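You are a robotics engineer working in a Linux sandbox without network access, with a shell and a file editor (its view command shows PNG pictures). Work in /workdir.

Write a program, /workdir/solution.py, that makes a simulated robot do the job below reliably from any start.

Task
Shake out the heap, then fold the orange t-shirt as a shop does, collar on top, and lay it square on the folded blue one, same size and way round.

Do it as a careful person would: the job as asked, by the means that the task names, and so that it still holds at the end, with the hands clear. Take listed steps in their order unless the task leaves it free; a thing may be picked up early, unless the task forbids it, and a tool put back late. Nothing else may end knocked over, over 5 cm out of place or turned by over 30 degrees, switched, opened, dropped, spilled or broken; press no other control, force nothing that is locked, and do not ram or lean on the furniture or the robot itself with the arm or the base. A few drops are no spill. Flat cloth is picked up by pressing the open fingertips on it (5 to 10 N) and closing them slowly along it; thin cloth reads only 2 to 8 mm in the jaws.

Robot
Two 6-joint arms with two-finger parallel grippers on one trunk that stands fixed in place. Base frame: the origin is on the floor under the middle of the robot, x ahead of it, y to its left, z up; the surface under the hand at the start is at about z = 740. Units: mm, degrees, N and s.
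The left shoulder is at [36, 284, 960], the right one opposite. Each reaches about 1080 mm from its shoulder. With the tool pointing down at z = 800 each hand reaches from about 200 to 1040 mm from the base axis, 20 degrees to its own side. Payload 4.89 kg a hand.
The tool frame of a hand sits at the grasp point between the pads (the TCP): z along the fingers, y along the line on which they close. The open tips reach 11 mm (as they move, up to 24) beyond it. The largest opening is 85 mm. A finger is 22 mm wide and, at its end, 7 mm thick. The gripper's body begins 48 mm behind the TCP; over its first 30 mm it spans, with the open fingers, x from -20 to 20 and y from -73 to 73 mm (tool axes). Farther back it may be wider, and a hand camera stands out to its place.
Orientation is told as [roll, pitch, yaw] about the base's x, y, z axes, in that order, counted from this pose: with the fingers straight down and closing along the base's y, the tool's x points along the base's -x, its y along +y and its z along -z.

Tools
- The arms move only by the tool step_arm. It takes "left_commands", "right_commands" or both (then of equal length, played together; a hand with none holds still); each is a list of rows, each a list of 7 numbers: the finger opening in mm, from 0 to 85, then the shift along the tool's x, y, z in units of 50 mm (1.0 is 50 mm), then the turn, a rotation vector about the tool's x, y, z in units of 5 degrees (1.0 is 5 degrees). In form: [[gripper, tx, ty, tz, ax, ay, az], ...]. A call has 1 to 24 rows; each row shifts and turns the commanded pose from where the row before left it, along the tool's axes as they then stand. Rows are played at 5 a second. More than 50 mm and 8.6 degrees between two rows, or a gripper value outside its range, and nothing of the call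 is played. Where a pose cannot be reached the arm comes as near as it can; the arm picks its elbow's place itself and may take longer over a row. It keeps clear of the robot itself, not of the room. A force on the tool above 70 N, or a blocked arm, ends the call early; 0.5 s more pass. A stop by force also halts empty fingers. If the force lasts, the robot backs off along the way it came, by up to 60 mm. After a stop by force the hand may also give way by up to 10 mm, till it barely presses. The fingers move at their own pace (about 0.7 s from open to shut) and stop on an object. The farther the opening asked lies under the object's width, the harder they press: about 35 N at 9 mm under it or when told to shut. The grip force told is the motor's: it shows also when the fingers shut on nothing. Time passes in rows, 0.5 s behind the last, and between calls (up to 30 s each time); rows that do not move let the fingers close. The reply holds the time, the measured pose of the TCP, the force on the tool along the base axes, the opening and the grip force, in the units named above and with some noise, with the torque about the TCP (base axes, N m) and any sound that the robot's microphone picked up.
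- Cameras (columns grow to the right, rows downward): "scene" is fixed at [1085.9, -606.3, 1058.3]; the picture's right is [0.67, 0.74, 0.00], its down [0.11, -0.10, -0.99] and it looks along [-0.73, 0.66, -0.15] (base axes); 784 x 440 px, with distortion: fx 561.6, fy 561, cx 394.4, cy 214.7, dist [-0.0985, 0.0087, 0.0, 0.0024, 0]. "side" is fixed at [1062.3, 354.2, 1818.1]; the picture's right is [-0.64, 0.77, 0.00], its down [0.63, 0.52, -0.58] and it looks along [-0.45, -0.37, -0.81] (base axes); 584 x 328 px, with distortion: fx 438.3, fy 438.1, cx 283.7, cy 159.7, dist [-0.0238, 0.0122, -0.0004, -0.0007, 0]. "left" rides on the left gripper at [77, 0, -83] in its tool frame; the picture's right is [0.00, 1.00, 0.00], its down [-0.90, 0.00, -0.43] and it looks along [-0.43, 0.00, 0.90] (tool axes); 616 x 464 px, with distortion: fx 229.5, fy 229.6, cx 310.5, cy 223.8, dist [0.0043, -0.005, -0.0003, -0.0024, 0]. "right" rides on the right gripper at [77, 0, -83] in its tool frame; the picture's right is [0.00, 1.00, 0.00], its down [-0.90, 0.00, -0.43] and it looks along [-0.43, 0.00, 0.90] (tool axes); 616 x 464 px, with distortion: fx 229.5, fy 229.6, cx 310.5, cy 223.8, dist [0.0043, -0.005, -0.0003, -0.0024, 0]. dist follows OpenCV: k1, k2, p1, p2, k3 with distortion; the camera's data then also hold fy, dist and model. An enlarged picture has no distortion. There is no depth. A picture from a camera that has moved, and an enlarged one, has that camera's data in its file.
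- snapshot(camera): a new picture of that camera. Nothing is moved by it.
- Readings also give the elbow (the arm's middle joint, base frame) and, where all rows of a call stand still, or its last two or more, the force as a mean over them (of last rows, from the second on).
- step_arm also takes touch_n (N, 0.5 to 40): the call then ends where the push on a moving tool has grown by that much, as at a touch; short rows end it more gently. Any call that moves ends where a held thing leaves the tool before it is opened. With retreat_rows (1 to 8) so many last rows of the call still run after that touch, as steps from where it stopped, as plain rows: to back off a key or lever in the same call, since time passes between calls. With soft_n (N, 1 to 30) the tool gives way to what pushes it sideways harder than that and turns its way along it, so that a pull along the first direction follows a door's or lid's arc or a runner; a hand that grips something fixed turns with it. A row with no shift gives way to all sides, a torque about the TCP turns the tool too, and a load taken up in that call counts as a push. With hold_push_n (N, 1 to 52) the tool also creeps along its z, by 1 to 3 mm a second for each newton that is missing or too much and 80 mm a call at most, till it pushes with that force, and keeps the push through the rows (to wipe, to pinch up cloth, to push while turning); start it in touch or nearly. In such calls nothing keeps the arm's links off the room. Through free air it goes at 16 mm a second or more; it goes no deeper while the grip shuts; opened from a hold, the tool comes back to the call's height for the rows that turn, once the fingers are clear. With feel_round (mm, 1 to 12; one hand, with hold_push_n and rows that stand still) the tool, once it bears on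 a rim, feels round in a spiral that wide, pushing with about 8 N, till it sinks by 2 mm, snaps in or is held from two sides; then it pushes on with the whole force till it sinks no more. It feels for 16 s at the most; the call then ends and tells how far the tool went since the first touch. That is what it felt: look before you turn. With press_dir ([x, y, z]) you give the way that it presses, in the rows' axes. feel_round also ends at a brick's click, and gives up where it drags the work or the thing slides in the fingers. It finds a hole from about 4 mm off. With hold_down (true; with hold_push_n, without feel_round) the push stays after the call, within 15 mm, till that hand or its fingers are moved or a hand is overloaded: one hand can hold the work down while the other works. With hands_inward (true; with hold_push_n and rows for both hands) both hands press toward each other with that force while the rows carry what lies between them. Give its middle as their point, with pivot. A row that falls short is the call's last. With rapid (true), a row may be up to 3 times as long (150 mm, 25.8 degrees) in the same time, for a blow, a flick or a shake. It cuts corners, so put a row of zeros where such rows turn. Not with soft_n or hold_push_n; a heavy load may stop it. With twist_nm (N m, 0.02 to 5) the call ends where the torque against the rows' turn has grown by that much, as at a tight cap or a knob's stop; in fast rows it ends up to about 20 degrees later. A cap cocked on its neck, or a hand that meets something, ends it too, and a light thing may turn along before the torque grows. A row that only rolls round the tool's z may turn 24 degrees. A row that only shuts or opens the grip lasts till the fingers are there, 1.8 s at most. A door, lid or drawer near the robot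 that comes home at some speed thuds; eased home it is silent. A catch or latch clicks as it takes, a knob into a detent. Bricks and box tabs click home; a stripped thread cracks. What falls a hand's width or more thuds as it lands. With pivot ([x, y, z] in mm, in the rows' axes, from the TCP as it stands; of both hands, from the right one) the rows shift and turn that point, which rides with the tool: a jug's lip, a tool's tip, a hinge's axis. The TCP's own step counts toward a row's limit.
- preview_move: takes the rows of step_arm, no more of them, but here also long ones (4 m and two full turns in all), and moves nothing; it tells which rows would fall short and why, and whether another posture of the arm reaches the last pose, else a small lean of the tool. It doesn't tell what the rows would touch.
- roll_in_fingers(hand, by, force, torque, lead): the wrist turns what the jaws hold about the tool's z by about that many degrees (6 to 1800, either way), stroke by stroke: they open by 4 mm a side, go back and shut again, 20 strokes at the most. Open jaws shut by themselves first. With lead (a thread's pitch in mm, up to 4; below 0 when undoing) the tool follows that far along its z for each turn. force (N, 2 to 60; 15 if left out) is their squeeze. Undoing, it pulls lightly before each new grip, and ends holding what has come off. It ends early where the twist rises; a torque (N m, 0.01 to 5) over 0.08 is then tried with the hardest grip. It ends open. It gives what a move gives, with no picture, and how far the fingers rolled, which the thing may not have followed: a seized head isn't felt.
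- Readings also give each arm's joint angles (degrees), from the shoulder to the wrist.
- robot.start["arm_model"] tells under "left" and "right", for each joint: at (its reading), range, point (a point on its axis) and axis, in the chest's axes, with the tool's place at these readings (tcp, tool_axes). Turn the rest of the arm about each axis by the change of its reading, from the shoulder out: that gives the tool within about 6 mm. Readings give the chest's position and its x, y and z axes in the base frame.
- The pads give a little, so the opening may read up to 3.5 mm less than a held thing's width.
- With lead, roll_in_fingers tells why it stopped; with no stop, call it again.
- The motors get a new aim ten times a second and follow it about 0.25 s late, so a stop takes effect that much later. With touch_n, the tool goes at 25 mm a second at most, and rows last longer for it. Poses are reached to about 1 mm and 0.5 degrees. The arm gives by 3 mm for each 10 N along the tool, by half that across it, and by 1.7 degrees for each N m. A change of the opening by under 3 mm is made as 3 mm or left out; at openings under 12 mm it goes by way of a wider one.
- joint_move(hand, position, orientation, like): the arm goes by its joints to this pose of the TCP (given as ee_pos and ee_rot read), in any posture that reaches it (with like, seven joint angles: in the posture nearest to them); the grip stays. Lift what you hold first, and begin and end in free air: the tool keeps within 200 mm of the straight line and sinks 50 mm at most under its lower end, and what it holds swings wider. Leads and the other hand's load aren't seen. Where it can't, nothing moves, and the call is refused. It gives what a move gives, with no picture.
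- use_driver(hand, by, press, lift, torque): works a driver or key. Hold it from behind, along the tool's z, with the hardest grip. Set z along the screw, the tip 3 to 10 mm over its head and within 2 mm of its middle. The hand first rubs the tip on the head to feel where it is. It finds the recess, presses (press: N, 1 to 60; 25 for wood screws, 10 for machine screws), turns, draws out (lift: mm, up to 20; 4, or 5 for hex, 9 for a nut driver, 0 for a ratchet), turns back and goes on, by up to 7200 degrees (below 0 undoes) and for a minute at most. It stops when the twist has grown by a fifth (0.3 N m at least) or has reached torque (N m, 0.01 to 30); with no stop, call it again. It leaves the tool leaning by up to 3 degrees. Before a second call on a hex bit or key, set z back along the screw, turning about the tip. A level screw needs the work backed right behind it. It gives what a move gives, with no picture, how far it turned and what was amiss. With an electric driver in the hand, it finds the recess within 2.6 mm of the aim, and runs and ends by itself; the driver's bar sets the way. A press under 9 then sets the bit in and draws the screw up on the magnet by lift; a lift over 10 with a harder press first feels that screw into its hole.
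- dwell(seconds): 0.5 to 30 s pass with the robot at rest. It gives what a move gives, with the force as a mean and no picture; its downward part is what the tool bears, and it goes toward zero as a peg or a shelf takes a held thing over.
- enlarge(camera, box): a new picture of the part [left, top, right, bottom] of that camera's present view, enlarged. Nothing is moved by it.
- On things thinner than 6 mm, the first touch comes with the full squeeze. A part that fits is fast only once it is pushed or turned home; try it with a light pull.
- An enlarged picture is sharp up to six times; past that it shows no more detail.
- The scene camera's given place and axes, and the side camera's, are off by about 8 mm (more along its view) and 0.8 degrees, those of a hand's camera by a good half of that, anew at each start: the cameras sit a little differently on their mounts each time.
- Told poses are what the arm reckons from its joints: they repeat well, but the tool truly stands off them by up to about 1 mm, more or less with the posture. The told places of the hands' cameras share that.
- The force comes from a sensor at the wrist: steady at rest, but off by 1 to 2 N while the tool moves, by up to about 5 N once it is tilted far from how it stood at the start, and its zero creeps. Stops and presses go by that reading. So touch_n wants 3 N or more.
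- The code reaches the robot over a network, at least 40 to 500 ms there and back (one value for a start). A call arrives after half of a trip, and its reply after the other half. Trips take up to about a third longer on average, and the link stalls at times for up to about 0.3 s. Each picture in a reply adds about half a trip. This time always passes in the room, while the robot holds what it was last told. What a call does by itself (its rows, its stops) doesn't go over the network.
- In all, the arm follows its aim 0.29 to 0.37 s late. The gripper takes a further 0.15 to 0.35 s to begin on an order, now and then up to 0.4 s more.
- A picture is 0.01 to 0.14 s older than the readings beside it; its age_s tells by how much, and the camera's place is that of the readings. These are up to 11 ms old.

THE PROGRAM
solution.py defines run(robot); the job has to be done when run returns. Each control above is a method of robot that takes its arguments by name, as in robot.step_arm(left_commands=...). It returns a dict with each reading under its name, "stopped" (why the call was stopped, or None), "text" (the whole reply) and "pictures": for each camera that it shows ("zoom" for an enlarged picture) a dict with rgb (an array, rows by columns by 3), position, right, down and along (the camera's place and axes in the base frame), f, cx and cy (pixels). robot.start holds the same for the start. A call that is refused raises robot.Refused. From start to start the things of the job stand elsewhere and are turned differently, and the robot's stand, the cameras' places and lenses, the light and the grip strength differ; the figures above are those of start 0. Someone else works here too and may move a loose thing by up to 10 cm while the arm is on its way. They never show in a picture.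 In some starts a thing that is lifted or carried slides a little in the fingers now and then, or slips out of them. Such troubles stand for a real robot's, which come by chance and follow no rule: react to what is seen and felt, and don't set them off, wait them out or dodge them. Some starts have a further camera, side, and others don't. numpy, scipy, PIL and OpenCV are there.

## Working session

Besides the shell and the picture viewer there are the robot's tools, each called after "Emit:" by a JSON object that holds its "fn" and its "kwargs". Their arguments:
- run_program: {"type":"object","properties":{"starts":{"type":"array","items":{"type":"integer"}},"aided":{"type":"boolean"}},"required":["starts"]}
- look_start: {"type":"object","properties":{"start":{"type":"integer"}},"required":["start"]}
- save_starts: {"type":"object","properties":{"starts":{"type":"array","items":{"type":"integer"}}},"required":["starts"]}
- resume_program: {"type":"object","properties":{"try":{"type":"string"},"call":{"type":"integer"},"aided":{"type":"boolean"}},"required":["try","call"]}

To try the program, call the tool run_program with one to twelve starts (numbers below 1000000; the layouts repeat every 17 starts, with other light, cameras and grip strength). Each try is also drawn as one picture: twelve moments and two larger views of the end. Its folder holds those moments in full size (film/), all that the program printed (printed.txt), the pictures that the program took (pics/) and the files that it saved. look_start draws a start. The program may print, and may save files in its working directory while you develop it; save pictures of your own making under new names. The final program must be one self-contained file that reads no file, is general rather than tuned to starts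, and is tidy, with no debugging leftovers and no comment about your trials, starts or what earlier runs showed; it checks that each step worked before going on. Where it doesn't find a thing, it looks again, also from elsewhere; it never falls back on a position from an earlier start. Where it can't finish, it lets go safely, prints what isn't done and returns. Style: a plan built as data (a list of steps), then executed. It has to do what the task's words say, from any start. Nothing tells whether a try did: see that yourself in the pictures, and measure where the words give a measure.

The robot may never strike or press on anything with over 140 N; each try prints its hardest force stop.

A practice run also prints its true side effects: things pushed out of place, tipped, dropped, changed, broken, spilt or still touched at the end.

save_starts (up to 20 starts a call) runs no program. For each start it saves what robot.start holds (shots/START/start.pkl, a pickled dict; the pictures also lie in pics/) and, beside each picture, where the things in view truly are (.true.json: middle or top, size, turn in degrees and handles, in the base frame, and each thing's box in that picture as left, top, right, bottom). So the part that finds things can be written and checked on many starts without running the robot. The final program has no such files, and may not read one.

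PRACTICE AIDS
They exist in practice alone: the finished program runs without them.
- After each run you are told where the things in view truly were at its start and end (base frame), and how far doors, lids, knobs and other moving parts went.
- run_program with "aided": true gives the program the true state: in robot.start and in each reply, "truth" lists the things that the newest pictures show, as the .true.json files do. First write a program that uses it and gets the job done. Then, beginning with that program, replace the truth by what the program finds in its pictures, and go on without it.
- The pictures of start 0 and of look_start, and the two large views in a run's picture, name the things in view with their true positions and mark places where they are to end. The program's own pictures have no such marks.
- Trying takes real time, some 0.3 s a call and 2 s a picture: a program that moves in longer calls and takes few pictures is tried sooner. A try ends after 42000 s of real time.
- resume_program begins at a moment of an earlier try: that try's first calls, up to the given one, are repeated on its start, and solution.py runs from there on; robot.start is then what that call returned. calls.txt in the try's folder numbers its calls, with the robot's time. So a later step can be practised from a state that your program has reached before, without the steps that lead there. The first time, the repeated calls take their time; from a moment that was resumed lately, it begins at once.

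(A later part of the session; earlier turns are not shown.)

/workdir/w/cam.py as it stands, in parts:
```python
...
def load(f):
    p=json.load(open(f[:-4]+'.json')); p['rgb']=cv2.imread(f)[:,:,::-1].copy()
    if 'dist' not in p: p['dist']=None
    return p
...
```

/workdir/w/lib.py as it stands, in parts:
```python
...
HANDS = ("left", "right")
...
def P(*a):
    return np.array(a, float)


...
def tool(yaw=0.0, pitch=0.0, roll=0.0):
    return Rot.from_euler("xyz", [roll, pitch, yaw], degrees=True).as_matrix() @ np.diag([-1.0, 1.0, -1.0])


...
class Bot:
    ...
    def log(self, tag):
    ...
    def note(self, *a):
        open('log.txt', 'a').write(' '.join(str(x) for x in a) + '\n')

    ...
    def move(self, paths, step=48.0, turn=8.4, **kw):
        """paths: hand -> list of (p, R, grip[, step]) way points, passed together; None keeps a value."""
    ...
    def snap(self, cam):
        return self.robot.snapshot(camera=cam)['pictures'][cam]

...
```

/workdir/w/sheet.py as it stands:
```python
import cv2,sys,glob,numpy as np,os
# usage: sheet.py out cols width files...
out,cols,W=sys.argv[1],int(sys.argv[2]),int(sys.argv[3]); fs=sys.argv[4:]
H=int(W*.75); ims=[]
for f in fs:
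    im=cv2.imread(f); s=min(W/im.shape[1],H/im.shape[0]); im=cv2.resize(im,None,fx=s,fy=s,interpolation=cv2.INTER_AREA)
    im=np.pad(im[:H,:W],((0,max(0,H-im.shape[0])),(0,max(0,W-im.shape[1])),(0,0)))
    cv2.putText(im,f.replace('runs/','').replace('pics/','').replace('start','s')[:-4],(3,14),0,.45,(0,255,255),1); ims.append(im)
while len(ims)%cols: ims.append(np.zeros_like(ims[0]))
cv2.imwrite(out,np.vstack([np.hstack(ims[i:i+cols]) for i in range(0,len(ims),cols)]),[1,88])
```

View /workdir/w/o.jpg

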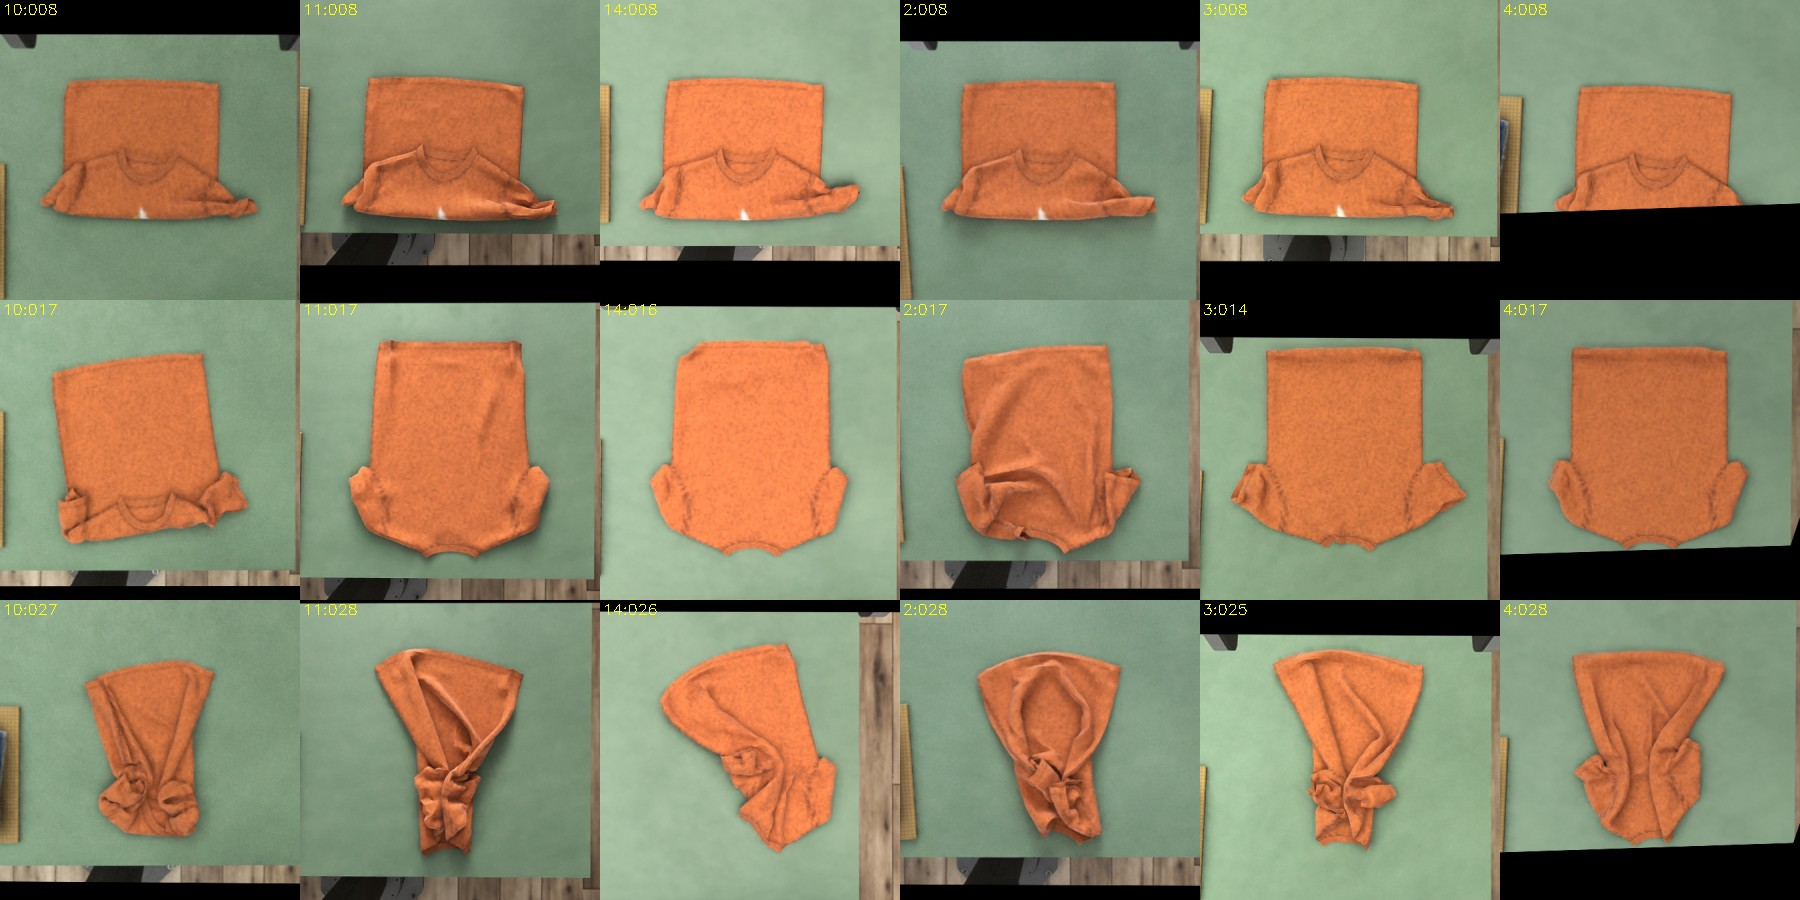

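```bash
cd /workdir; cat > w/e5.py <<'E'

import pickle
def run(robot):
    b = Bot(robot)
    out = {'start': {k: v for k, v in robot.start.items()}, 'views': []}
    for (x, y, z), yaw, pitch in [((480, 230, 1230), -75, 0), ((400, 300, 1150), 50, 0), ((560, 220, 1250), 0, 8)]:
        ok = b.move({h: [(P(x, s * y - 60, z), tool(s * yaw, pitch), 85)] for h, s in (('left', 1), ('right', -1))}, step=140, rapid=True)
        out['views'].append({h: b.snap(h) for h in HANDS}); b.log('v')
    r = robot.preview_move(left_commands=[[85, 0, -9.5, 0, 0, 0, 0]], right_commands=[[85, 0, 0, 0, 0, 0, 0]]); b.note({k: v for k, v in r.items() if k != 'truth'})
    out['truth'] = b.r['truth']
    pickle.dump(out, open('survey.pkl', 'wb'))
E
cat w/lib.py w/e5.py > solution.py
```

```text
(no output)
```

Emit:
{"fn": "run_program", "kwargs": {"starts": [0,5,7,8,11,15,16,4], "aided": true}}

```text
start 0: the program ran to its end; ended at 6 s after 10 calls; force stops 0; side effects: none; picture: runs/007_start0/film.png
truly, at the start (base frame, mm): orange t-shirt middle [742.0, -9.0, 772.0], its own corners (two of the hem, then the upper outer ends) [[685.0, 46.0, 741.0], [740.0, -2.0, 741.0], [703.0, -113.0, 741.0], [761.0, 83.0, 741.0]], the middle of its top edge [782.0, -86.0, 745.0], 21% lying open; folded blue t-shirt middle [786.0, 262.0, 779.0], turned -135.0 degrees; folded white t-shirt middle [795.0, 257.0, 758.0], turned -138.0 degrees; wicker mat middle [793.0, 262.0, 744.0], turned -137.0 degrees
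truly, at the end (base frame, mm): orange t-shirt middle [742.0, -9.0, 772.0], its own corners (two of the hem, then the upper outer ends) [[685.0, 46.0, 741.0], [740.0, -2.0, 741.0], [703.0, -113.0, 741.0], [761.0, 83.0, 741.0]], the middle of its top edge [782.0, -86.0, 745.0], 21% lying open

start 5: the program ran to its end; ended at 8 s after 10 calls; force stops 0; side effects: none; picture: runs/007_start5/film.png
truly, at the start (base frame, mm): orange t-shirt middle [826.0, -89.0, 772.0], its own corners (two of the hem, then the upper outer ends) [[761.0, -44.0, 741.0], [823.0, -82.0, 741.0], [805.0, -197.0, 741.0], [829.0, 6.0, 741.0]], the middle of its top edge [879.0, -158.0, 745.0], 21% lying open
truly, at the end (base frame, mm): orange t-shirt middle [826.0, -89.0, 772.0], its own corners (two of the hem, then the upper outer ends) [[761.0, -44.0, 741.0], [823.0, -82.0, 741.0], [805.0, -197.0, 741.0], [829.0, 6.0, 741.0]], the middle of its top edge [879.0, -158.0, 745.0], 21% lying open

start 7: the program ran to its end; ended at 9 s after 10 calls; force stops 0; side effects: none; picture: runs/007_start7/film.png
truly, at the start (base frame, mm): orange t-shirt middle [768.0, -96.0, 772.0], its own corners (two of the hem, then the upper outer ends) [[712.0, -41.0, 741.0], [766.0, -89.0, 741.0], [728.0, -199.0, 741.0], [788.0, -4.0, 741.0]], the middle of its top edge [808.0, -174.0, 745.0], 21% lying open; folded blue t-shirt middle [837.0, 290.0, 779.0], turned -133.0 degrees; folded white t-shirt middle [848.0, 287.0, 758.0], turned -135.0 degrees; wicker mat middle [844.0, 290.0, 744.0], turned -134.0 degrees
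truly, at the end (base frame, mm): orange t-shirt middle [768.0, -96.0, 772.0], its own corners (two of the hem, then the upper outer ends) [[712.0, -41.0, 741.0], [766.0, -89.0, 741.0], [728.0, -199.0, 741.0], [788.0, -4.0, 741.0]], the middle of its top edge [808.0, -174.0, 745.0], 21% lying open

start 8: the program ran to its end; ended at 7 s after 10 calls; force stops 0; side effects: none; picture: runs/007_start8/film.png
truly, at the start (base frame, mm): orange t-shirt middle [767.0, -97.0, 772.0], its own corners (two of the hem, then the upper outer ends) [[695.0, -64.0, 741.0], [763.0, -91.0, 741.0], [765.0, -208.0, 741.0], [755.0, -4.0, 741.0]], the middle of its top edge [831.0, -157.0, 745.0], 21% lying open
truly, at the end (base frame, mm): orange t-shirt middle [767.0, -97.0, 772.0], its own corners (two of the hem, then the upper outer ends) [[695.0, -64.0, 741.0], [763.0, -91.0, 741.0], [765.0, -208.0, 741.0], [755.0, -4.0, 741.0]], the middle of its top edge [831.0, -157.0, 745.0], 21% lying open

start 11: the program ran to its end; ended at 7 s after 10 calls; force stops 0; side effects: none; picture: runs/007_start11/film.png
truly, at the start (base frame, mm): orange t-shirt middle [603.0, -207.0, 772.0], its own corners (two of the hem, then the upper outer ends) [[523.0, -207.0, 741.0], [596.0, -203.0, 741.0], [647.0, -308.0, 741.0], [552.0, -127.0, 741.0]], the middle of its top edge [685.0, -233.0, 745.0], 21% lying open; folded blue t-shirt middle [415.0, 95.0, 779.0], turned -90.0 degrees; folded white t-shirt middle [425.0, 97.0, 758.0], turned -93.0 degrees; wicker mat middle [420.0, 99.0, 744.0], turned -91.0 degrees; coffee mill crank middle [920.0, 346.0, 1023.0], turned to -0.0 degrees (shut 0.0, open 360.0)
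truly, at the end (base frame, mm): orange t-shirt middle [603.0, -207.0, 772.0], its own corners (two of the hem, then the upper outer ends) [[523.0, -207.0, 741.0], [596.0, -203.0, 741.0], [647.0, -308.0, 741.0], [552.0, -127.0, 741.0]], the middle of its top edge [685.0, -233.0, 745.0], 21% lying open
truly, parts that move: coffee mill crank turns from 0 (shut) to 360 (open) degrees: -0 at the start, -0 to -0 on the way, -0 at the end

start 15: the program ran to its end; ended at 6 s after 10 calls; force stops 0; side effects: none; picture: runs/007_start15/film.png
truly, at the start (base frame, mm): orange t-shirt middle [688.0, -353.0, 772.0], its own corners (two of the hem, then the upper outer ends) [[611.0, -372.0, 741.0], [681.0, -351.0, 741.0], [755.0, -441.0, 741.0], [620.0, -288.0, 741.0]], the middle of its top edge [775.0, -360.0, 745.0], 21% lying open; folded blue t-shirt middle [469.0, -59.0, 779.0], turned -93.0 degrees; folded white t-shirt middle [479.0, -59.0, 758.0], turned -95.0 degrees; wicker mat middle [474.0, -55.0, 744.0], turned -94.0 degrees
truly, at the end (base frame, mm): orange t-shirt middle [688.0, -353.0, 772.0], its own corners (two of the hem, then the upper outer ends) [[611.0, -372.0, 741.0], [681.0, -351.0, 741.0], [755.0, -441.0, 741.0], [620.0, -288.0, 741.0]], the middle of its top edge [775.0, -360.0, 745.0], 21% lying open

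start 16: the program ran to its end; ended at 7 s after 10 calls; force stops 0; side effects: none; picture: runs/007_start16/film.png
truly, at the start (base frame, mm): orange t-shirt middle [790.0, 21.0, 772.0], its own corners (two of the hem, then the upper outer ends) [[728.0, 70.0, 741.0], [787.0, 28.0, 741.0], [761.0, -86.0, 741.0], [800.0, 115.0, 741.0]], the middle of its top edge [837.0, -52.0, 745.0], 21% lying open; folded blue t-shirt middle [877.0, 389.0, 779.0], turned -134.0 degrees; folded white t-shirt middle [887.0, 385.0, 758.0], turned -136.0 degrees; wicker mat middle [884.0, 389.0, 744.0], turned -135.0 degrees
truly, at the end (base frame, mm): orange t-shirt middle [790.0, 21.0, 772.0], its own corners (two of the hem, then the upper outer ends) [[728.0, 70.0, 741.0], [787.0, 28.0, 741.0], [761.0, -86.0, 741.0], [800.0, 115.0, 741.0]], the middle of its top edge [837.0, -52.0, 745.0], 21% lying open

start 4: the program ran to its end; ended at 6 s after 10 calls; force stops 0; side effects: none; picture: runs/007_start4/film.png
truly, at the start (base frame, mm): orange t-shirt middle [776.0, -64.0, 772.0], its own corners (two of the hem, then the upper outer ends) [[698.0, -78.0, 741.0], [769.0, -62.0, 741.0], [836.0, -157.0, 741.0], [713.0, 6.0, 741.0]], the middle of its top edge [862.0, -77.0, 745.0], 20% lying open; folded blue t-shirt middle [581.0, 248.0, 779.0], turned -91.0 degrees; folded white t-shirt middle [591.0, 250.0, 758.0], turned -94.0 degrees; wicker mat middle [586.0, 252.0, 744.0], turned -92.0 degrees; coffee mill crank middle [1070.0, 496.0, 1023.0], turned to -0.0 degrees (shut 0.0, open 360.0)
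truly, at the end (base frame, mm): orange t-shirt middle [776.0, -64.0, 772.0], its own corners (two of the hem, then the upper outer ends) [[698.0, -78.0, 741.0], [769.0, -62.0, 741.0], [836.0, -157.0, 741.0], [713.0, 6.0, 741.0]], the middle of its top edge [862.0, -77.0, 745.0], 20% lying open
truly, parts that move: coffee mill crank turns from 0 (shut) to 360 (open) degrees: -0 at the start, -0 to -0 on the way, -0 at the end
```

```bash
cd /workdir; tail -1 runs/007_start0/log.txt | cut -c1-900; grep -h '!!' runs/007*/log.txt; python3 w/sheet.py w/o.jpg 6 300 $(for s in 16 15 7; do ls runs/007_start$s/pics/*.png | grep -v 000_; done)
```

```text
{'stopped': None, 'text': 'left hand would fall short: row 1 (row 1: joint 3 at its end (1 is at the shoulder); short by 278.0 mm and 0.0 degrees; no clear posture reaches the last pose from here)', 'left hand would fall short': 'row 1 (row 1: joint 3 at its end (1 is at the shoulder); short by 278.0 mm and 0.0 degrees; no clear posture reaches the last pose from here)', 'pictures': {}}
```

View /workdir/w/o.jpg

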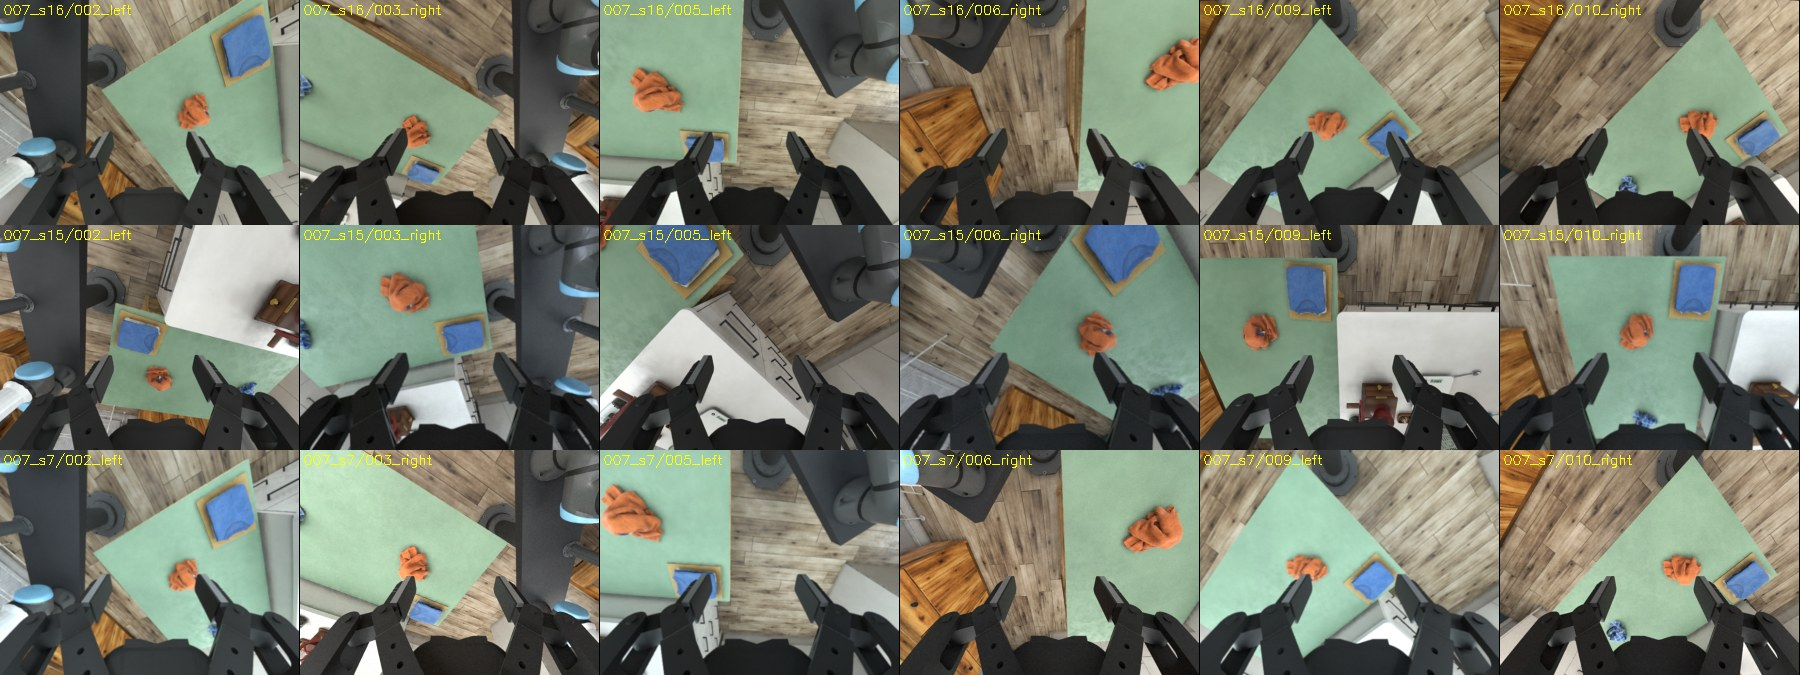

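```bash
cd /workdir; cat > w/vis.py <<'E'

from scipy.optimize import least_squares


def axes(pic):
    return np.array([pic["right"], pic["down"], pic["along"]], float).T


def lens(pic):
    K = np.array([[pic["f"], 0, pic["cx"]], [0, pic.get("fy", pic["f"]), pic["cy"]], [0, 0, 1.0]])
    return K, np.zeros(5) if pic.get("dist") is None else np.array(pic["dist"], float)


def corrected(pic, error):
    """The picture with its camera's place put right by a mount error (shift, turn in degrees)."""
    A = axes(pic)
    B = A @ Rot.from_rotvec(error[3:], degrees=True).as_matrix()
    return dict(pic, position=P(*pic["position"]) + A @ error[:3], right=B[:, 0], down=B[:, 1], along=B[:, 2])


def pixels(pic, points):
    K, (k1, k2, p1, p2, k3) = lens(pic)
    q = (points - P(*pic["position"])) @ axes(pic)
    z = np.maximum(q[..., 2], 1e-3)
    x, y = np.clip(q[..., 0] / z, -3, 3), np.clip(q[..., 1] / z, -3, 3)
    r2 = x * x + y * y
    g = 1 + k1 * r2 + k2 * r2 ** 2 + k3 * r2 ** 3
    u = K[0, 0] * (x * g + 2 * p1 * x * y + p2 * (r2 + 2 * x * x)) + K[0, 2]
    v = K[1, 1] * (y * g + p1 * (r2 + 2 * y * y) + 2 * p2 * x * y) + K[1, 2]
    return np.where(r2 < 3.2, u, -1e4), v


def rays(pic, uv):
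    xy = cv2.undistortPoints(np.asarray(uv, float).reshape(-1, 1, 2), *lens(pic))[:, 0]
    return np.c_[xy, np.ones(len(xy))]


def mount_error(pics):
    """How a hand camera sits off its told place, from points that several of its pictures share."""
    sift = cv2.SIFT_create(contrastThreshold=0.015, enable_precise_upscale=True)
    found = []
    for pic in pics:
        keys, desc = sift.detectAndCompute(cv2.cvtColor(pic["rgb"], cv2.COLOR_RGB2GRAY), None)
        found.append((rays(pic, [k.pt for k in keys]), desc))
    pairs = []
    for i in range(len(pics)):
        for j in range(i):
            best = cv2.BFMatcher().knnMatch(found[i][1], found[j][1], k=2)
            good = [a for a, b in best if a.distance < 0.8 * b.distance]
            pairs.append((i, j, found[i][0][[m.queryIdx for m in good]], found[j][0][[m.trainIdx for m in good]]))

    def misses(error):
        out = []
        for i, j, a, b in pairs:
            p, q = corrected(pics[i], error), corrected(pics[j], error)
            a, b, base = a @ axes(p).T, b @ axes(q).T, q["position"] - p["position"]
            n = np.cross(a, b)
            nn = np.maximum((n * n).sum(1), 1e-9)
            s, t = (np.cross(base, b) * n).sum(1) / nn, (np.cross(base, a) * n).sum(1) / nn
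            z = p["position"][2] + s * a[:, 2]
            out.append(np.c_[n @ base / np.sqrt(nn) / np.maximum(abs(s + t) / 2, 1) * pics[i]["f"], s, t, z])
        return np.vstack(out)

    error = np.zeros(6)
    for gate in (8.0, 3.0, 1.5):
        m = misses(error)
        use = (abs(m[:, 0]) < gate) & (m[:, 1] > 200) & (m[:, 2] > 200) & (m[:, 3] > -150)
        prior = P(4, 4, 4, 0.45, 0.45, 0.45)
        error = least_squares(lambda e: np.r_[misses(e)[use, 0] / 0.5, e / prior], error, loss="soft_l1", x_scale=prior).x
    m = misses(error)[use]
    return error, use.sum(), np.std(m[:, 0]), (m[:, 3] > 600).sum(), np.median(m[abs(m[:, 3]) < 100, 3])
E
cat > w/t1.py <<'E'
import pickle,glob
exec(open('w/lib.py').read()+open('w/vis.py').read())
np.set_printoptions(precision=2,suppress=True)
for d in sorted(glob.glob('runs/007*')):
    S=pickle.load(open(d+'/survey.pkl','rb'))
    for h in HANDS:
        pics=[S['start']['pictures'][h]]+[v[h] for v in S['views']]
        t=time.time(); r=mount_error(pics); t=time.time()-t
        print(d[9:],h,r[0],np.round(r[1:],2),round(t,1),'| w/o start',mount_error(pics[1:])[0]-r[0])
E
python3 w/t1.py
```

```text
start0 left [-3.   -0.37  3.05 -0.37 -0.23  0.95] [1086.      0.48  129.      0.48] 0.5 | w/o start [ 1.45 -0.47  1.86  0.02 -0.11  0.04]
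start0 right [-0.83  0.67 -6.32  0.17  0.28 -0.6 ] [914.     0.39  94.    -3.2 ] 0.5 | w/o start [-0.44 -4.22 12.37  0.05  0.15 -0.24]
start11 left [ 1.11  2.8   5.39  0.2   0.06 -0.44] [557.     0.5  401.    -0.21] 0.4 | w/o start [-1.17 -2.7   7.23  0.02 -0.11  0.26]
start11 right [ 2.31 -3.39 15.35 -0.29 -0.03 -0.72] [741.     0.44 347.    -7.3 ] 0.5 | w/o start [ 0.31  0.96 -4.34 -0.06 -0.21  0.39]
start15 left [-2.08 -1.02  2.83  0.07  0.43 -0.2 ] [411.     0.51  78.   -10.96] 0.4 | w/o start [-1.1   0.25 -0.81  0.01 -0.19  0.64]
start15 right [ 0.12  6.19 -0.41 -0.23  0.09  0.42] [368.     0.47  58.     3.05] 0.4 | w/o start [-1.26  0.36 -0.7  -0.01 -0.03  0.19]
start16 left [  1.55  -4.68 -13.7   -0.07  -0.06   0.24] [955.     0.48 110.     0.44] 0.5 | w/o start [-0.42 -0.67  2.07  0.01 -0.04  0.18]
start16 right [ 3.15  0.46  1.11 -0.18  0.3  -0.2 ] [1034.      0.47   75.     -3.11] 0.5 | w/o start [-1.29 -1.3   3.62  0.01  0.    0.17]
start4 left [ 7.68 -4.33  2.   -0.28 -0.41  0.14] [351.     0.48  94.    -0.42] 0.4 | w/o start [-0.74  0.36  0.2   0.02  0.01  0.04]
start4 right [ 1.51  1.87 -9.24  0.13 -0.12 -0.28] [895.     0.44 109.     1.16] 0.5 | w/o start [ 1.09 -0.29  0.39 -0.01 -0.13  0.21]
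start5 left [ 6.12  3.25  4.84 -0.73 -0.47  0.85] [1011.      0.54   96.      1.42] 0.5 | w/o start [-0.51 -1.87  3.82 -0.01 -0.02  0.12]
start5 right [5.46 4.19 3.37 0.08 0.32 0.82] [1393.      0.36   97.      0.  ] 0.5 | w/o start [-0.98 -2.96  5.71 -0.02 -0.06  0.29]
start7 left [-0.52  7.21  3.3  -0.28 -0.05 -0.14] [702.     0.47 134.     0.8 ] 0.4 | w/o start [ 0.56 -0.61  3.12  0.03 -0.15  0.28]
start7 right [-4.02  2.83 -2.64 -0.58 -0.35  0.18] [846.     0.5   73.    -1.74] 0.6 | w/o start [-0.34 -1.11  1.84 -0.01 -0.05  0.19]
start8 left [ 0.69  3.96 -0.59  0.28 -0.01 -0.35] [1162.      0.54  130.      3.46] 0.6 | w/o start [ 2.2   1.62 -2.16  0.03 -0.15  0.17]
start8 right [ 6.48 -1.84 -3.08  0.09  0.03  0.51] [1260.      0.44  146.      1.95] 0.5 | w/o start [-1.04 -3.63  6.87 -0.04 -0.1   0.43]
```

```bash
cd /workdir; python3 - <<'E'
s=open('w/vis.py').read()
s=s[:s.index("def mount_error")]+'''def mount_errors(shots):
    """How each hand's camera sits off its told place, from points that pictures (hand, picture) share."""
    sift = cv2.SIFT_create(1500, contrastThreshold=0.015, enable_precise_upscale=True)
    found = []
    for _, pic in shots:
        keys, desc = sift.detectAndCompute(cv2.cvtColor(pic["rgb"], cv2.COLOR_RGB2GRAY), None)
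        found.append((rays(pic, [k.pt for k in keys]), desc))
    pairs = []
    for i in range(len(shots)):
        for j in range(i):
            best = cv2.BFMatcher().knnMatch(found[i][1], found[j][1], k=2)
            good = [a for a, b in best if a.distance < 0.8 * b.distance]
            pairs.append((i, j, found[i][0][[m.queryIdx for m in good]], found[j][0][[m.trainIdx for m in good]]))

    def split(e):
        return {"left": e[:6], "right": e[6:]}

    def meet(e):
        """For each pair of rays: by how many pixels they miss, how far off they meet, and how high."""
        pics = [corrected(pic, split(e)[h]) for h, pic in shots]
        out = []
        for i, j, a, b in pairs:
            p, q = pics[i], pics[j]
            a, b, base = a @ axes(p).T, b @ axes(q).T, q["position"] - p["position"]
            n = np.cross(a, b)
            nn = np.maximum((n * n).sum(1), 1e-9)
            s, t = (np.cross(base, b) * n).sum(1) / nn, (np.cross(base, a) * n).sum(1) / nn
            scale = p["f"] / np.maximum(abs(s + t) / 2, 1)
            z = p["position"][2] + s * a[:, 2]
            out.append(np.c_[n @ base / np.sqrt(nn) * scale, np.minimum(s, t), z, z * scale * np.sqrt(nn) / (a * a).sum(1)])
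        return np.vstack(out).T

    error, prior = np.zeros(12), np.tile([4, 4, 4, 0.45, 0.45, 0.45], 2)
    for gate in (8.0, 3.0, 1.5):
        miss, far, z, off_floor = meet(error)
        use = (abs(miss) < gate) & (far > 200) & (z > -150)
        floor = use & (abs(off_floor) < gate) & (z < 100)

        def residuals(e):
            m = meet(e)
            return np.r_[m[0][use] / 0.8, m[3][floor] / 1.6, e / prior]

        error = least_squares(residuals, error, loss="soft_l1", x_scale=prior).x
    if DEBUG: print('   n',use.sum(),floor.sum(),np.std(miss[use]).round(2))
    return split(error)
DEBUG=False
'''
open('w/vis.py','w').write(s)
E
cat > w/t1.py <<'E'
import pickle,glob
exec(open('w/lib.py').read()+open('w/vis.py').read())
np.set_printoptions(precision=2,suppress=True)
def eff(e): # effect at the table, 600 mm below, on a few rays
    return np.round([e[0]+600*np.radians(e[4]), e[1]-600*np.radians(e[3]),e[2],250*np.radians(e[5])],1)
for d in sorted(glob.glob('runs/007*')):
    S=pickle.load(open(d+'/survey.pkl','rb'))
    shots=[(h,v[h]) for v in [S['start']['pictures']]+S['views'] for h in HANDS]
    t=time.time(); r=mount_errors(shots); t=time.time()-t
    r2=mount_errors(shots[2:]); r3=mount_errors(shots[:4]+shots[6:]); r4=mount_errors([(h,dict(p,cx=p['cx']-.5,cy=p['cy']-.5)) for h,p in shots])
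    for h in HANDS: print(d[9:],h,r[h],eff(r[h]),round(t,1),'|',eff(r2[h]-r[h]),eff(r3[h]-r[h]),eff(r4[h]-r[h]))
E
python3 w/t1.py
```

```text
start0 left [-2.72  2.73 -3.43 -0.35  0.03  0.37] [-2.4  6.3 -3.4  1.6] 1.8 | [ 0.  -2.1  4.4 -0. ] [ 0.3  1.1 -2.2 -0. ] [-1.6 -1.7  1.2 -0. ]
start0 right [ 0.48 -1.76 -1.55  0.16  0.24 -0.67] [ 3.  -3.4 -1.6 -2.9] 1.8 | [ 0.1 -1.6  4.6  0.1] [ 0.5  0.8 -2.9 -0.1] [-2.  -1.7  1.1  0. ]
start11 left [ 1.25  2.97  5.96  0.23  0.04 -0.41] [ 1.7  0.5  6.  -1.8] 1.5 | [-0.6 -0.7  2.   0.2] [ 0.4  1.  -2.6  0.3] [-1.8 -1.5  0.9  0.3]
start11 right [ 2.72 -1.48 10.55 -0.31 -0.09 -0.67] [ 1.8  1.8 10.6 -2.9] 1.5 | [-0.1 -0.8  1.8  0.1] [-0.3  0.7 -3.4  0.4] [-1.9 -1.8  1.   0.2]
start15 left [-2.37 -0.79  0.72  0.04  0.36 -0.03] [ 1.4 -1.2  0.7 -0.1] 1.4 | [-1.4  0.4 -1.3  0.6] [ 0.2  0.7 -0.9  0.6] [-1.2 -1.1 -0.2 -0.1]
start15 right [ 0.25  2.2  10.16 -0.23  0.19  0.12] [ 2.2  4.6 10.2  0.5] 1.4 | [-0.7  0.2 -0.8  0.3] [ 0.6  0.1 -2.7  0.5] [-1.6 -0.9 -0.9 -0.1]
start16 left [  1.68  -3.5  -17.11  -0.09   0.04   0.  ] [  2.1  -2.6 -17.1   0. ] 1.6 | [ 0.4 -1.   2.1 -0.4] [ 0.5  0.8 -1.4  0.1] [-1.6 -1.9  1.5 -0.1]
start16 right [ 3.13  0.97 -1.09 -0.16  0.41 -0.44] [ 7.4  2.6 -1.1 -1.9] 1.6 | [ 0.1 -0.2  2.1 -0.3] [-0.   0.8 -1.6  0.1] [-1.8 -1.8  1.2 -0.1]
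start4 left [ 8.15 -2.7  -1.17 -0.27 -0.44  0.19] [ 3.5  0.1 -1.2  0.8] 1.4 | [-0.1 -0.4  1.1 -0.1] [ 0.6  0.6 -1.  -0.2] [-1.4 -1.8  1.5 -0. ]
start4 right [ 1.54  0.18 -7.02  0.11 -0.04 -0.47] [ 1.1 -0.9 -7.  -2.1] 1.4 | [ 0.5 -0.   1.3 -0.2] [-0.6  0.6 -1.2 -0.1] [-1.4 -1.9  1.3 -0. ]
start5 left [ 5.67  3.6   3.65 -0.74 -0.23  0.37] [ 3.3 11.3  3.7  1.6] 1.5 | [ 0.1 -1.7  2.7 -0.2] [-0.3  1.  -1.5  0.4] [-2.  -1.8  1.1  0.1]
start5 right [5.38 4.49 3.31 0.1  0.37 0.73] [9.3 3.5 3.3 3.2] 1.5 | [ 0.2 -1.   2.5 -0.2] [-0.3  0.1 -2.2  0.4] [-2.1 -1.9  0.8  0. ]
start7 left [-0.13  7.39  3.41 -0.27 -0.12 -0.05] [-1.4 10.2  3.4 -0.2] 1.5 | [-0.4  0.5 -0.2  0.4] [-0.1  0.  -0.5 -0.2] [-1.7 -1.8  1.2 -0. ]
start7 right [-3.79  2.99 -3.3  -0.59 -0.31  0.08] [-7.1  9.2 -3.3  0.3] 1.5 | [-0.8 -0.1  0.3  0.5] [-0.1 -0.4 -0.3 -0.2] [-1.7 -1.7  0.9 -0. ]
start8 left [ 1.49  4.31 -1.17  0.3  -0.   -0.45] [ 1.5  1.2 -1.2 -1.9] 1.6 | [ 0.6 -0.7  1.6 -0.1] [-0.4  1.2 -1.5 -0.2] [-1.7 -1.7  1.1 -0.1]
start8 right [ 6.66 -2.94 -1.16  0.08  0.06  0.41] [ 7.3 -3.8 -1.2  1.8] 1.6 | [-0.  -0.8  1.4 -0.1] [-0.5 -0.7 -0.9 -0.2] [-1.8 -1.7  0.9 -0.1]
```

```bash
cd /workdir; ls; ls runs; cat w/lib.py
```

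```text
pics
runs
shots
solution.py
start0
w
002_start4
003_start4
004_start10
004_start11
004_start13
004_start14
004_start15
004_start2
004_start3
004_start4
005_start10
005_start11
005_start14
005_start2
005_start3
005_start4
006_start10
006_start11
006_start14
006_start2
006_start3
006_start4
007_start0
007_start11
007_start15
007_start16
007_start4
007_start5
007_start7
007_start8
import time
import numpy as np
import cv2
from scipy.spatial.transform import Rotation as Rot

HANDS = ("left", "right")
UP = np.array([0.0, 0.0, 1.0])
TIP = 24.0
BASE = {"left": np.array([60., 420, 960]), "right": np.array([60., -420, 960])}
TZ = 740.


def P(*a):
    return np.array(a, float)


def unit(v):
    return v / max(np.linalg.norm(v), 1e-9)


def heading(v):
    return float(np.degrees(np.arctan2(v[1], v[0])))


def along(deg):
    return P(np.cos(np.radians(deg)), np.sin(np.radians(deg)))


def wrap(a, period=360.0):
    return (a + period / 2) % period - period / 2


def tool(yaw=0.0, pitch=0.0, roll=0.0):
    return Rot.from_euler("xyz", [roll, pitch, yaw], degrees=True).as_matrix() @ np.diag([-1.0, 1.0, -1.0])


def lean(R, toward, deg):
    """Lean the tool so that its fingers point toward a horizontal direction."""
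    return Rot.from_rotvec(np.radians(deg) * unit(P(toward[1], -toward[0], 0))).as_matrix() @ R


def tip(w):
    return 24.0 - 57.0 * (1 - np.sqrt(1 - ((w / 2 - 6) / 57.0) ** 2))


def stretch(h, p, R):
    """Distance from shoulder to wrist for finger tips at p."""
    w = p - (242 + TIP) * R[:, 2] - BASE[h]
    d = max(np.hypot(w[0], w[1]), 128)
    a = np.arctan2(w[1], w[0]) + np.arcsin(127 / d) * (1 if h == "left" else -1)
    n = P(-np.sin(a), np.cos(a), 0)
    c = w - 100 * unit(np.cross(R[:, 2], n))
    return float(np.linalg.norm(c - (c @ n) * n))


def fit(h, p, R, limit=800):
    for deg in range(0, 61):
        S = lean(R, p - BASE[h], deg)
        if stretch(h, p, S) <= limit:
            return S
    return S


class Bot:
    def __init__(self, robot):
        self.robot = robot
        self.r = robot.start
        self.grip = {h: (85.0 if self.r[h + "_grip_width"] > 80 else 0.0 if self.r[h + "_grip_width"] < 15 else self.r[h + "_grip_width"]) for h in HANDS}
        self.aim = {h: self.measured(h) for h in HANDS}
        self.want = {h: self.aim[h][1] for h in HANDS}
        self.t0 = time.time()

    def measured(self, h):
        a = self.r[h + "_ee_rot"]
        R = tool(a[2], a[1], a[0])
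        return P(*self.r[h + "_ee_pos"]) + TIP * R[:, 2], R

    def pos(self, h):
        return self.aim[h][0].copy()

    def log(self, tag):
        r = self.r
        out = f"[{tag}] wall {time.time()-self.t0:.0f} t {r['time_s']} {(r.get('stopped') or '')[:90]}\n"
        for h in HANDS:
            out += f"    {h[0]} {np.round(self.measured(h)[0]).astype(int).tolist()} {np.round(r[h + '_ee_rot']).astype(int).tolist()} F {np.round(r[h + '_wrist_force']).astype(int).tolist()} w {r[h + '_grip_width']} {r[h + '_finger_force']}"
        out += "\n"
        t = self.truth()
        if t:
            out += f"    T {np.array(t['own_corners']).astype(int).tolist()} neck {np.array(t['neck']).astype(int).tolist()} open {t['lies_open']} top {t['top_z']}\n"
        open('log.txt', 'a').write(out)

    def note(self, *a):
        open('log.txt', 'a').write(' '.join(str(x) for x in a) + '\n')

    def truth(self, name='orange'):
        for t in self.r.get('truth') or []:
            if t['name'].startswith(name):
                return t

    def play(self, poses, **kw):
        rows = {}
        for h, seq in poses.items():
            p, R = self.aim[h]
            p = p - TIP * R[:, 2]
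            out = []
            for q, S, g in seq:
                q = q - TIP * S[:, 2]
                out.append([g, *(R.T @ (q - p) / 50.0), *(Rot.from_matrix(R.T @ S).as_rotvec(degrees=True) / 5.0)])
                p, R = q, S
            rows[h + "_commands"] = [[float(v) for v in o] for o in out]
        self.r = self.robot.step_arm(**rows, **kw)
        ok = not self.r.get('stopped')
        for h, seq in poses.items():
            self.grip[h] = seq[-1][2]
            self.aim[h] = seq[-1][:2]
            if np.linalg.norm(self.measured(h)[0] - self.aim[h][0]) > 12:
                ok = False
        if not ok:
            self.note('!!', self.r['text'][:60], [l for l in self.r['text'].split('\n') if 'row' in l])
            for h in poses:
                self.aim[h] = self.measured(h)
        return ok

    def move(self, paths, step=48.0, turn=8.4, **kw):
        """paths: hand -> list of (p, R, grip[, step]) way points, passed together; None keeps a value."""
        cur = {h: (self.aim[h][0], self.want[h], self.grip[h]) for h in paths}
        last = dict(self.aim)
        seq = {h: [] for h in paths}
        rapid = kw.get('rapid', False)
        for i in range(len(next(iter(paths.values())))):
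            legs = {}; st = step
            for h in paths:
                q, S, g, *more = paths[h][i]
                st = more[0] if more else st
                p, R, g0 = cur[h]
                cur[h] = (p if q is None else P(*q), R if S is None else S, g0 if g is None else g)
                legs[h] = (p, R, Rot.from_matrix(R.T @ cur[h][1]).as_rotvec())
            for n in range(1, 200):
                new = {}; good = True
                for h, (p, R, w) in legs.items():
                    new[h] = []; a, A = last[h]
                    for k in range(1, n + 1):
                        q = p + (cur[h][0] - p) * k / n
                        S = fit(h, q, R @ Rot.from_rotvec(w * k / n).as_matrix())
                        if np.linalg.norm(q - TIP * S[:, 2] - a + TIP * A[:, 2]) > st or np.degrees(Rot.from_matrix(A.T @ S).magnitude()) > turn * (3 if rapid else 1):
                            good = False; break
                        new[h].append((q, S, cur[h][2])); a, A = q, S
                    if not good: break
                if good: break
            for h in paths:
                seq[h] += new[h]; last[h] = new[h][-1][:2]
        for h in paths:
            self.want[h] = cur[h][1]
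        n = len(next(iter(seq.values())))
        for i in range(0, n, 24):
            if not self.play({h: s[i:i + 24] for h, s in seq.items()}, **kw):
                return False
        return True

    def snap(self, cam):
        return self.robot.snapshot(camera=cam)['pictures'][cam]

    def width(self, h):
        return self.r[h + '_grip_width']


def at(p, z):
    return P(p[0], p[1], TZ + z)


def pinch(b, spots, w=40, press=1.0, high=130):
    ok = b.move({h: [(at(p, high), tool(y), w, 140), (at(p, 35), None, w, 60), (at(p, 10), None, w, 48), (at(p, tip(w) - TIP - press), None, w, 48), (at(p, -press), None, 0, 48), (None, None, 0)] for h, (p, y) in spots.items()}, rapid=True)
    b.log('pinch')
    return all(b.width(h) > 1 for h in spots)


def top(b, h, c, zoom=True):
    o = 'left' if h == 'right' else 'right'
    park = P(400, 330 if o == 'left' else -520, 1100)
    b.move({h: [(b.pos(h) + 60 * UP, None, 85), (P(c[0] + 40, c[1], 1240), tool(0, 10), 85)], o: [(b.pos(o) + 60 * UP, None, 85), (park, tool(0), 85)]}, step=140, rapid=True)
    b.log('top')
    b.robot.enlarge(camera=h, box=[150, 10, 470, 270])
```

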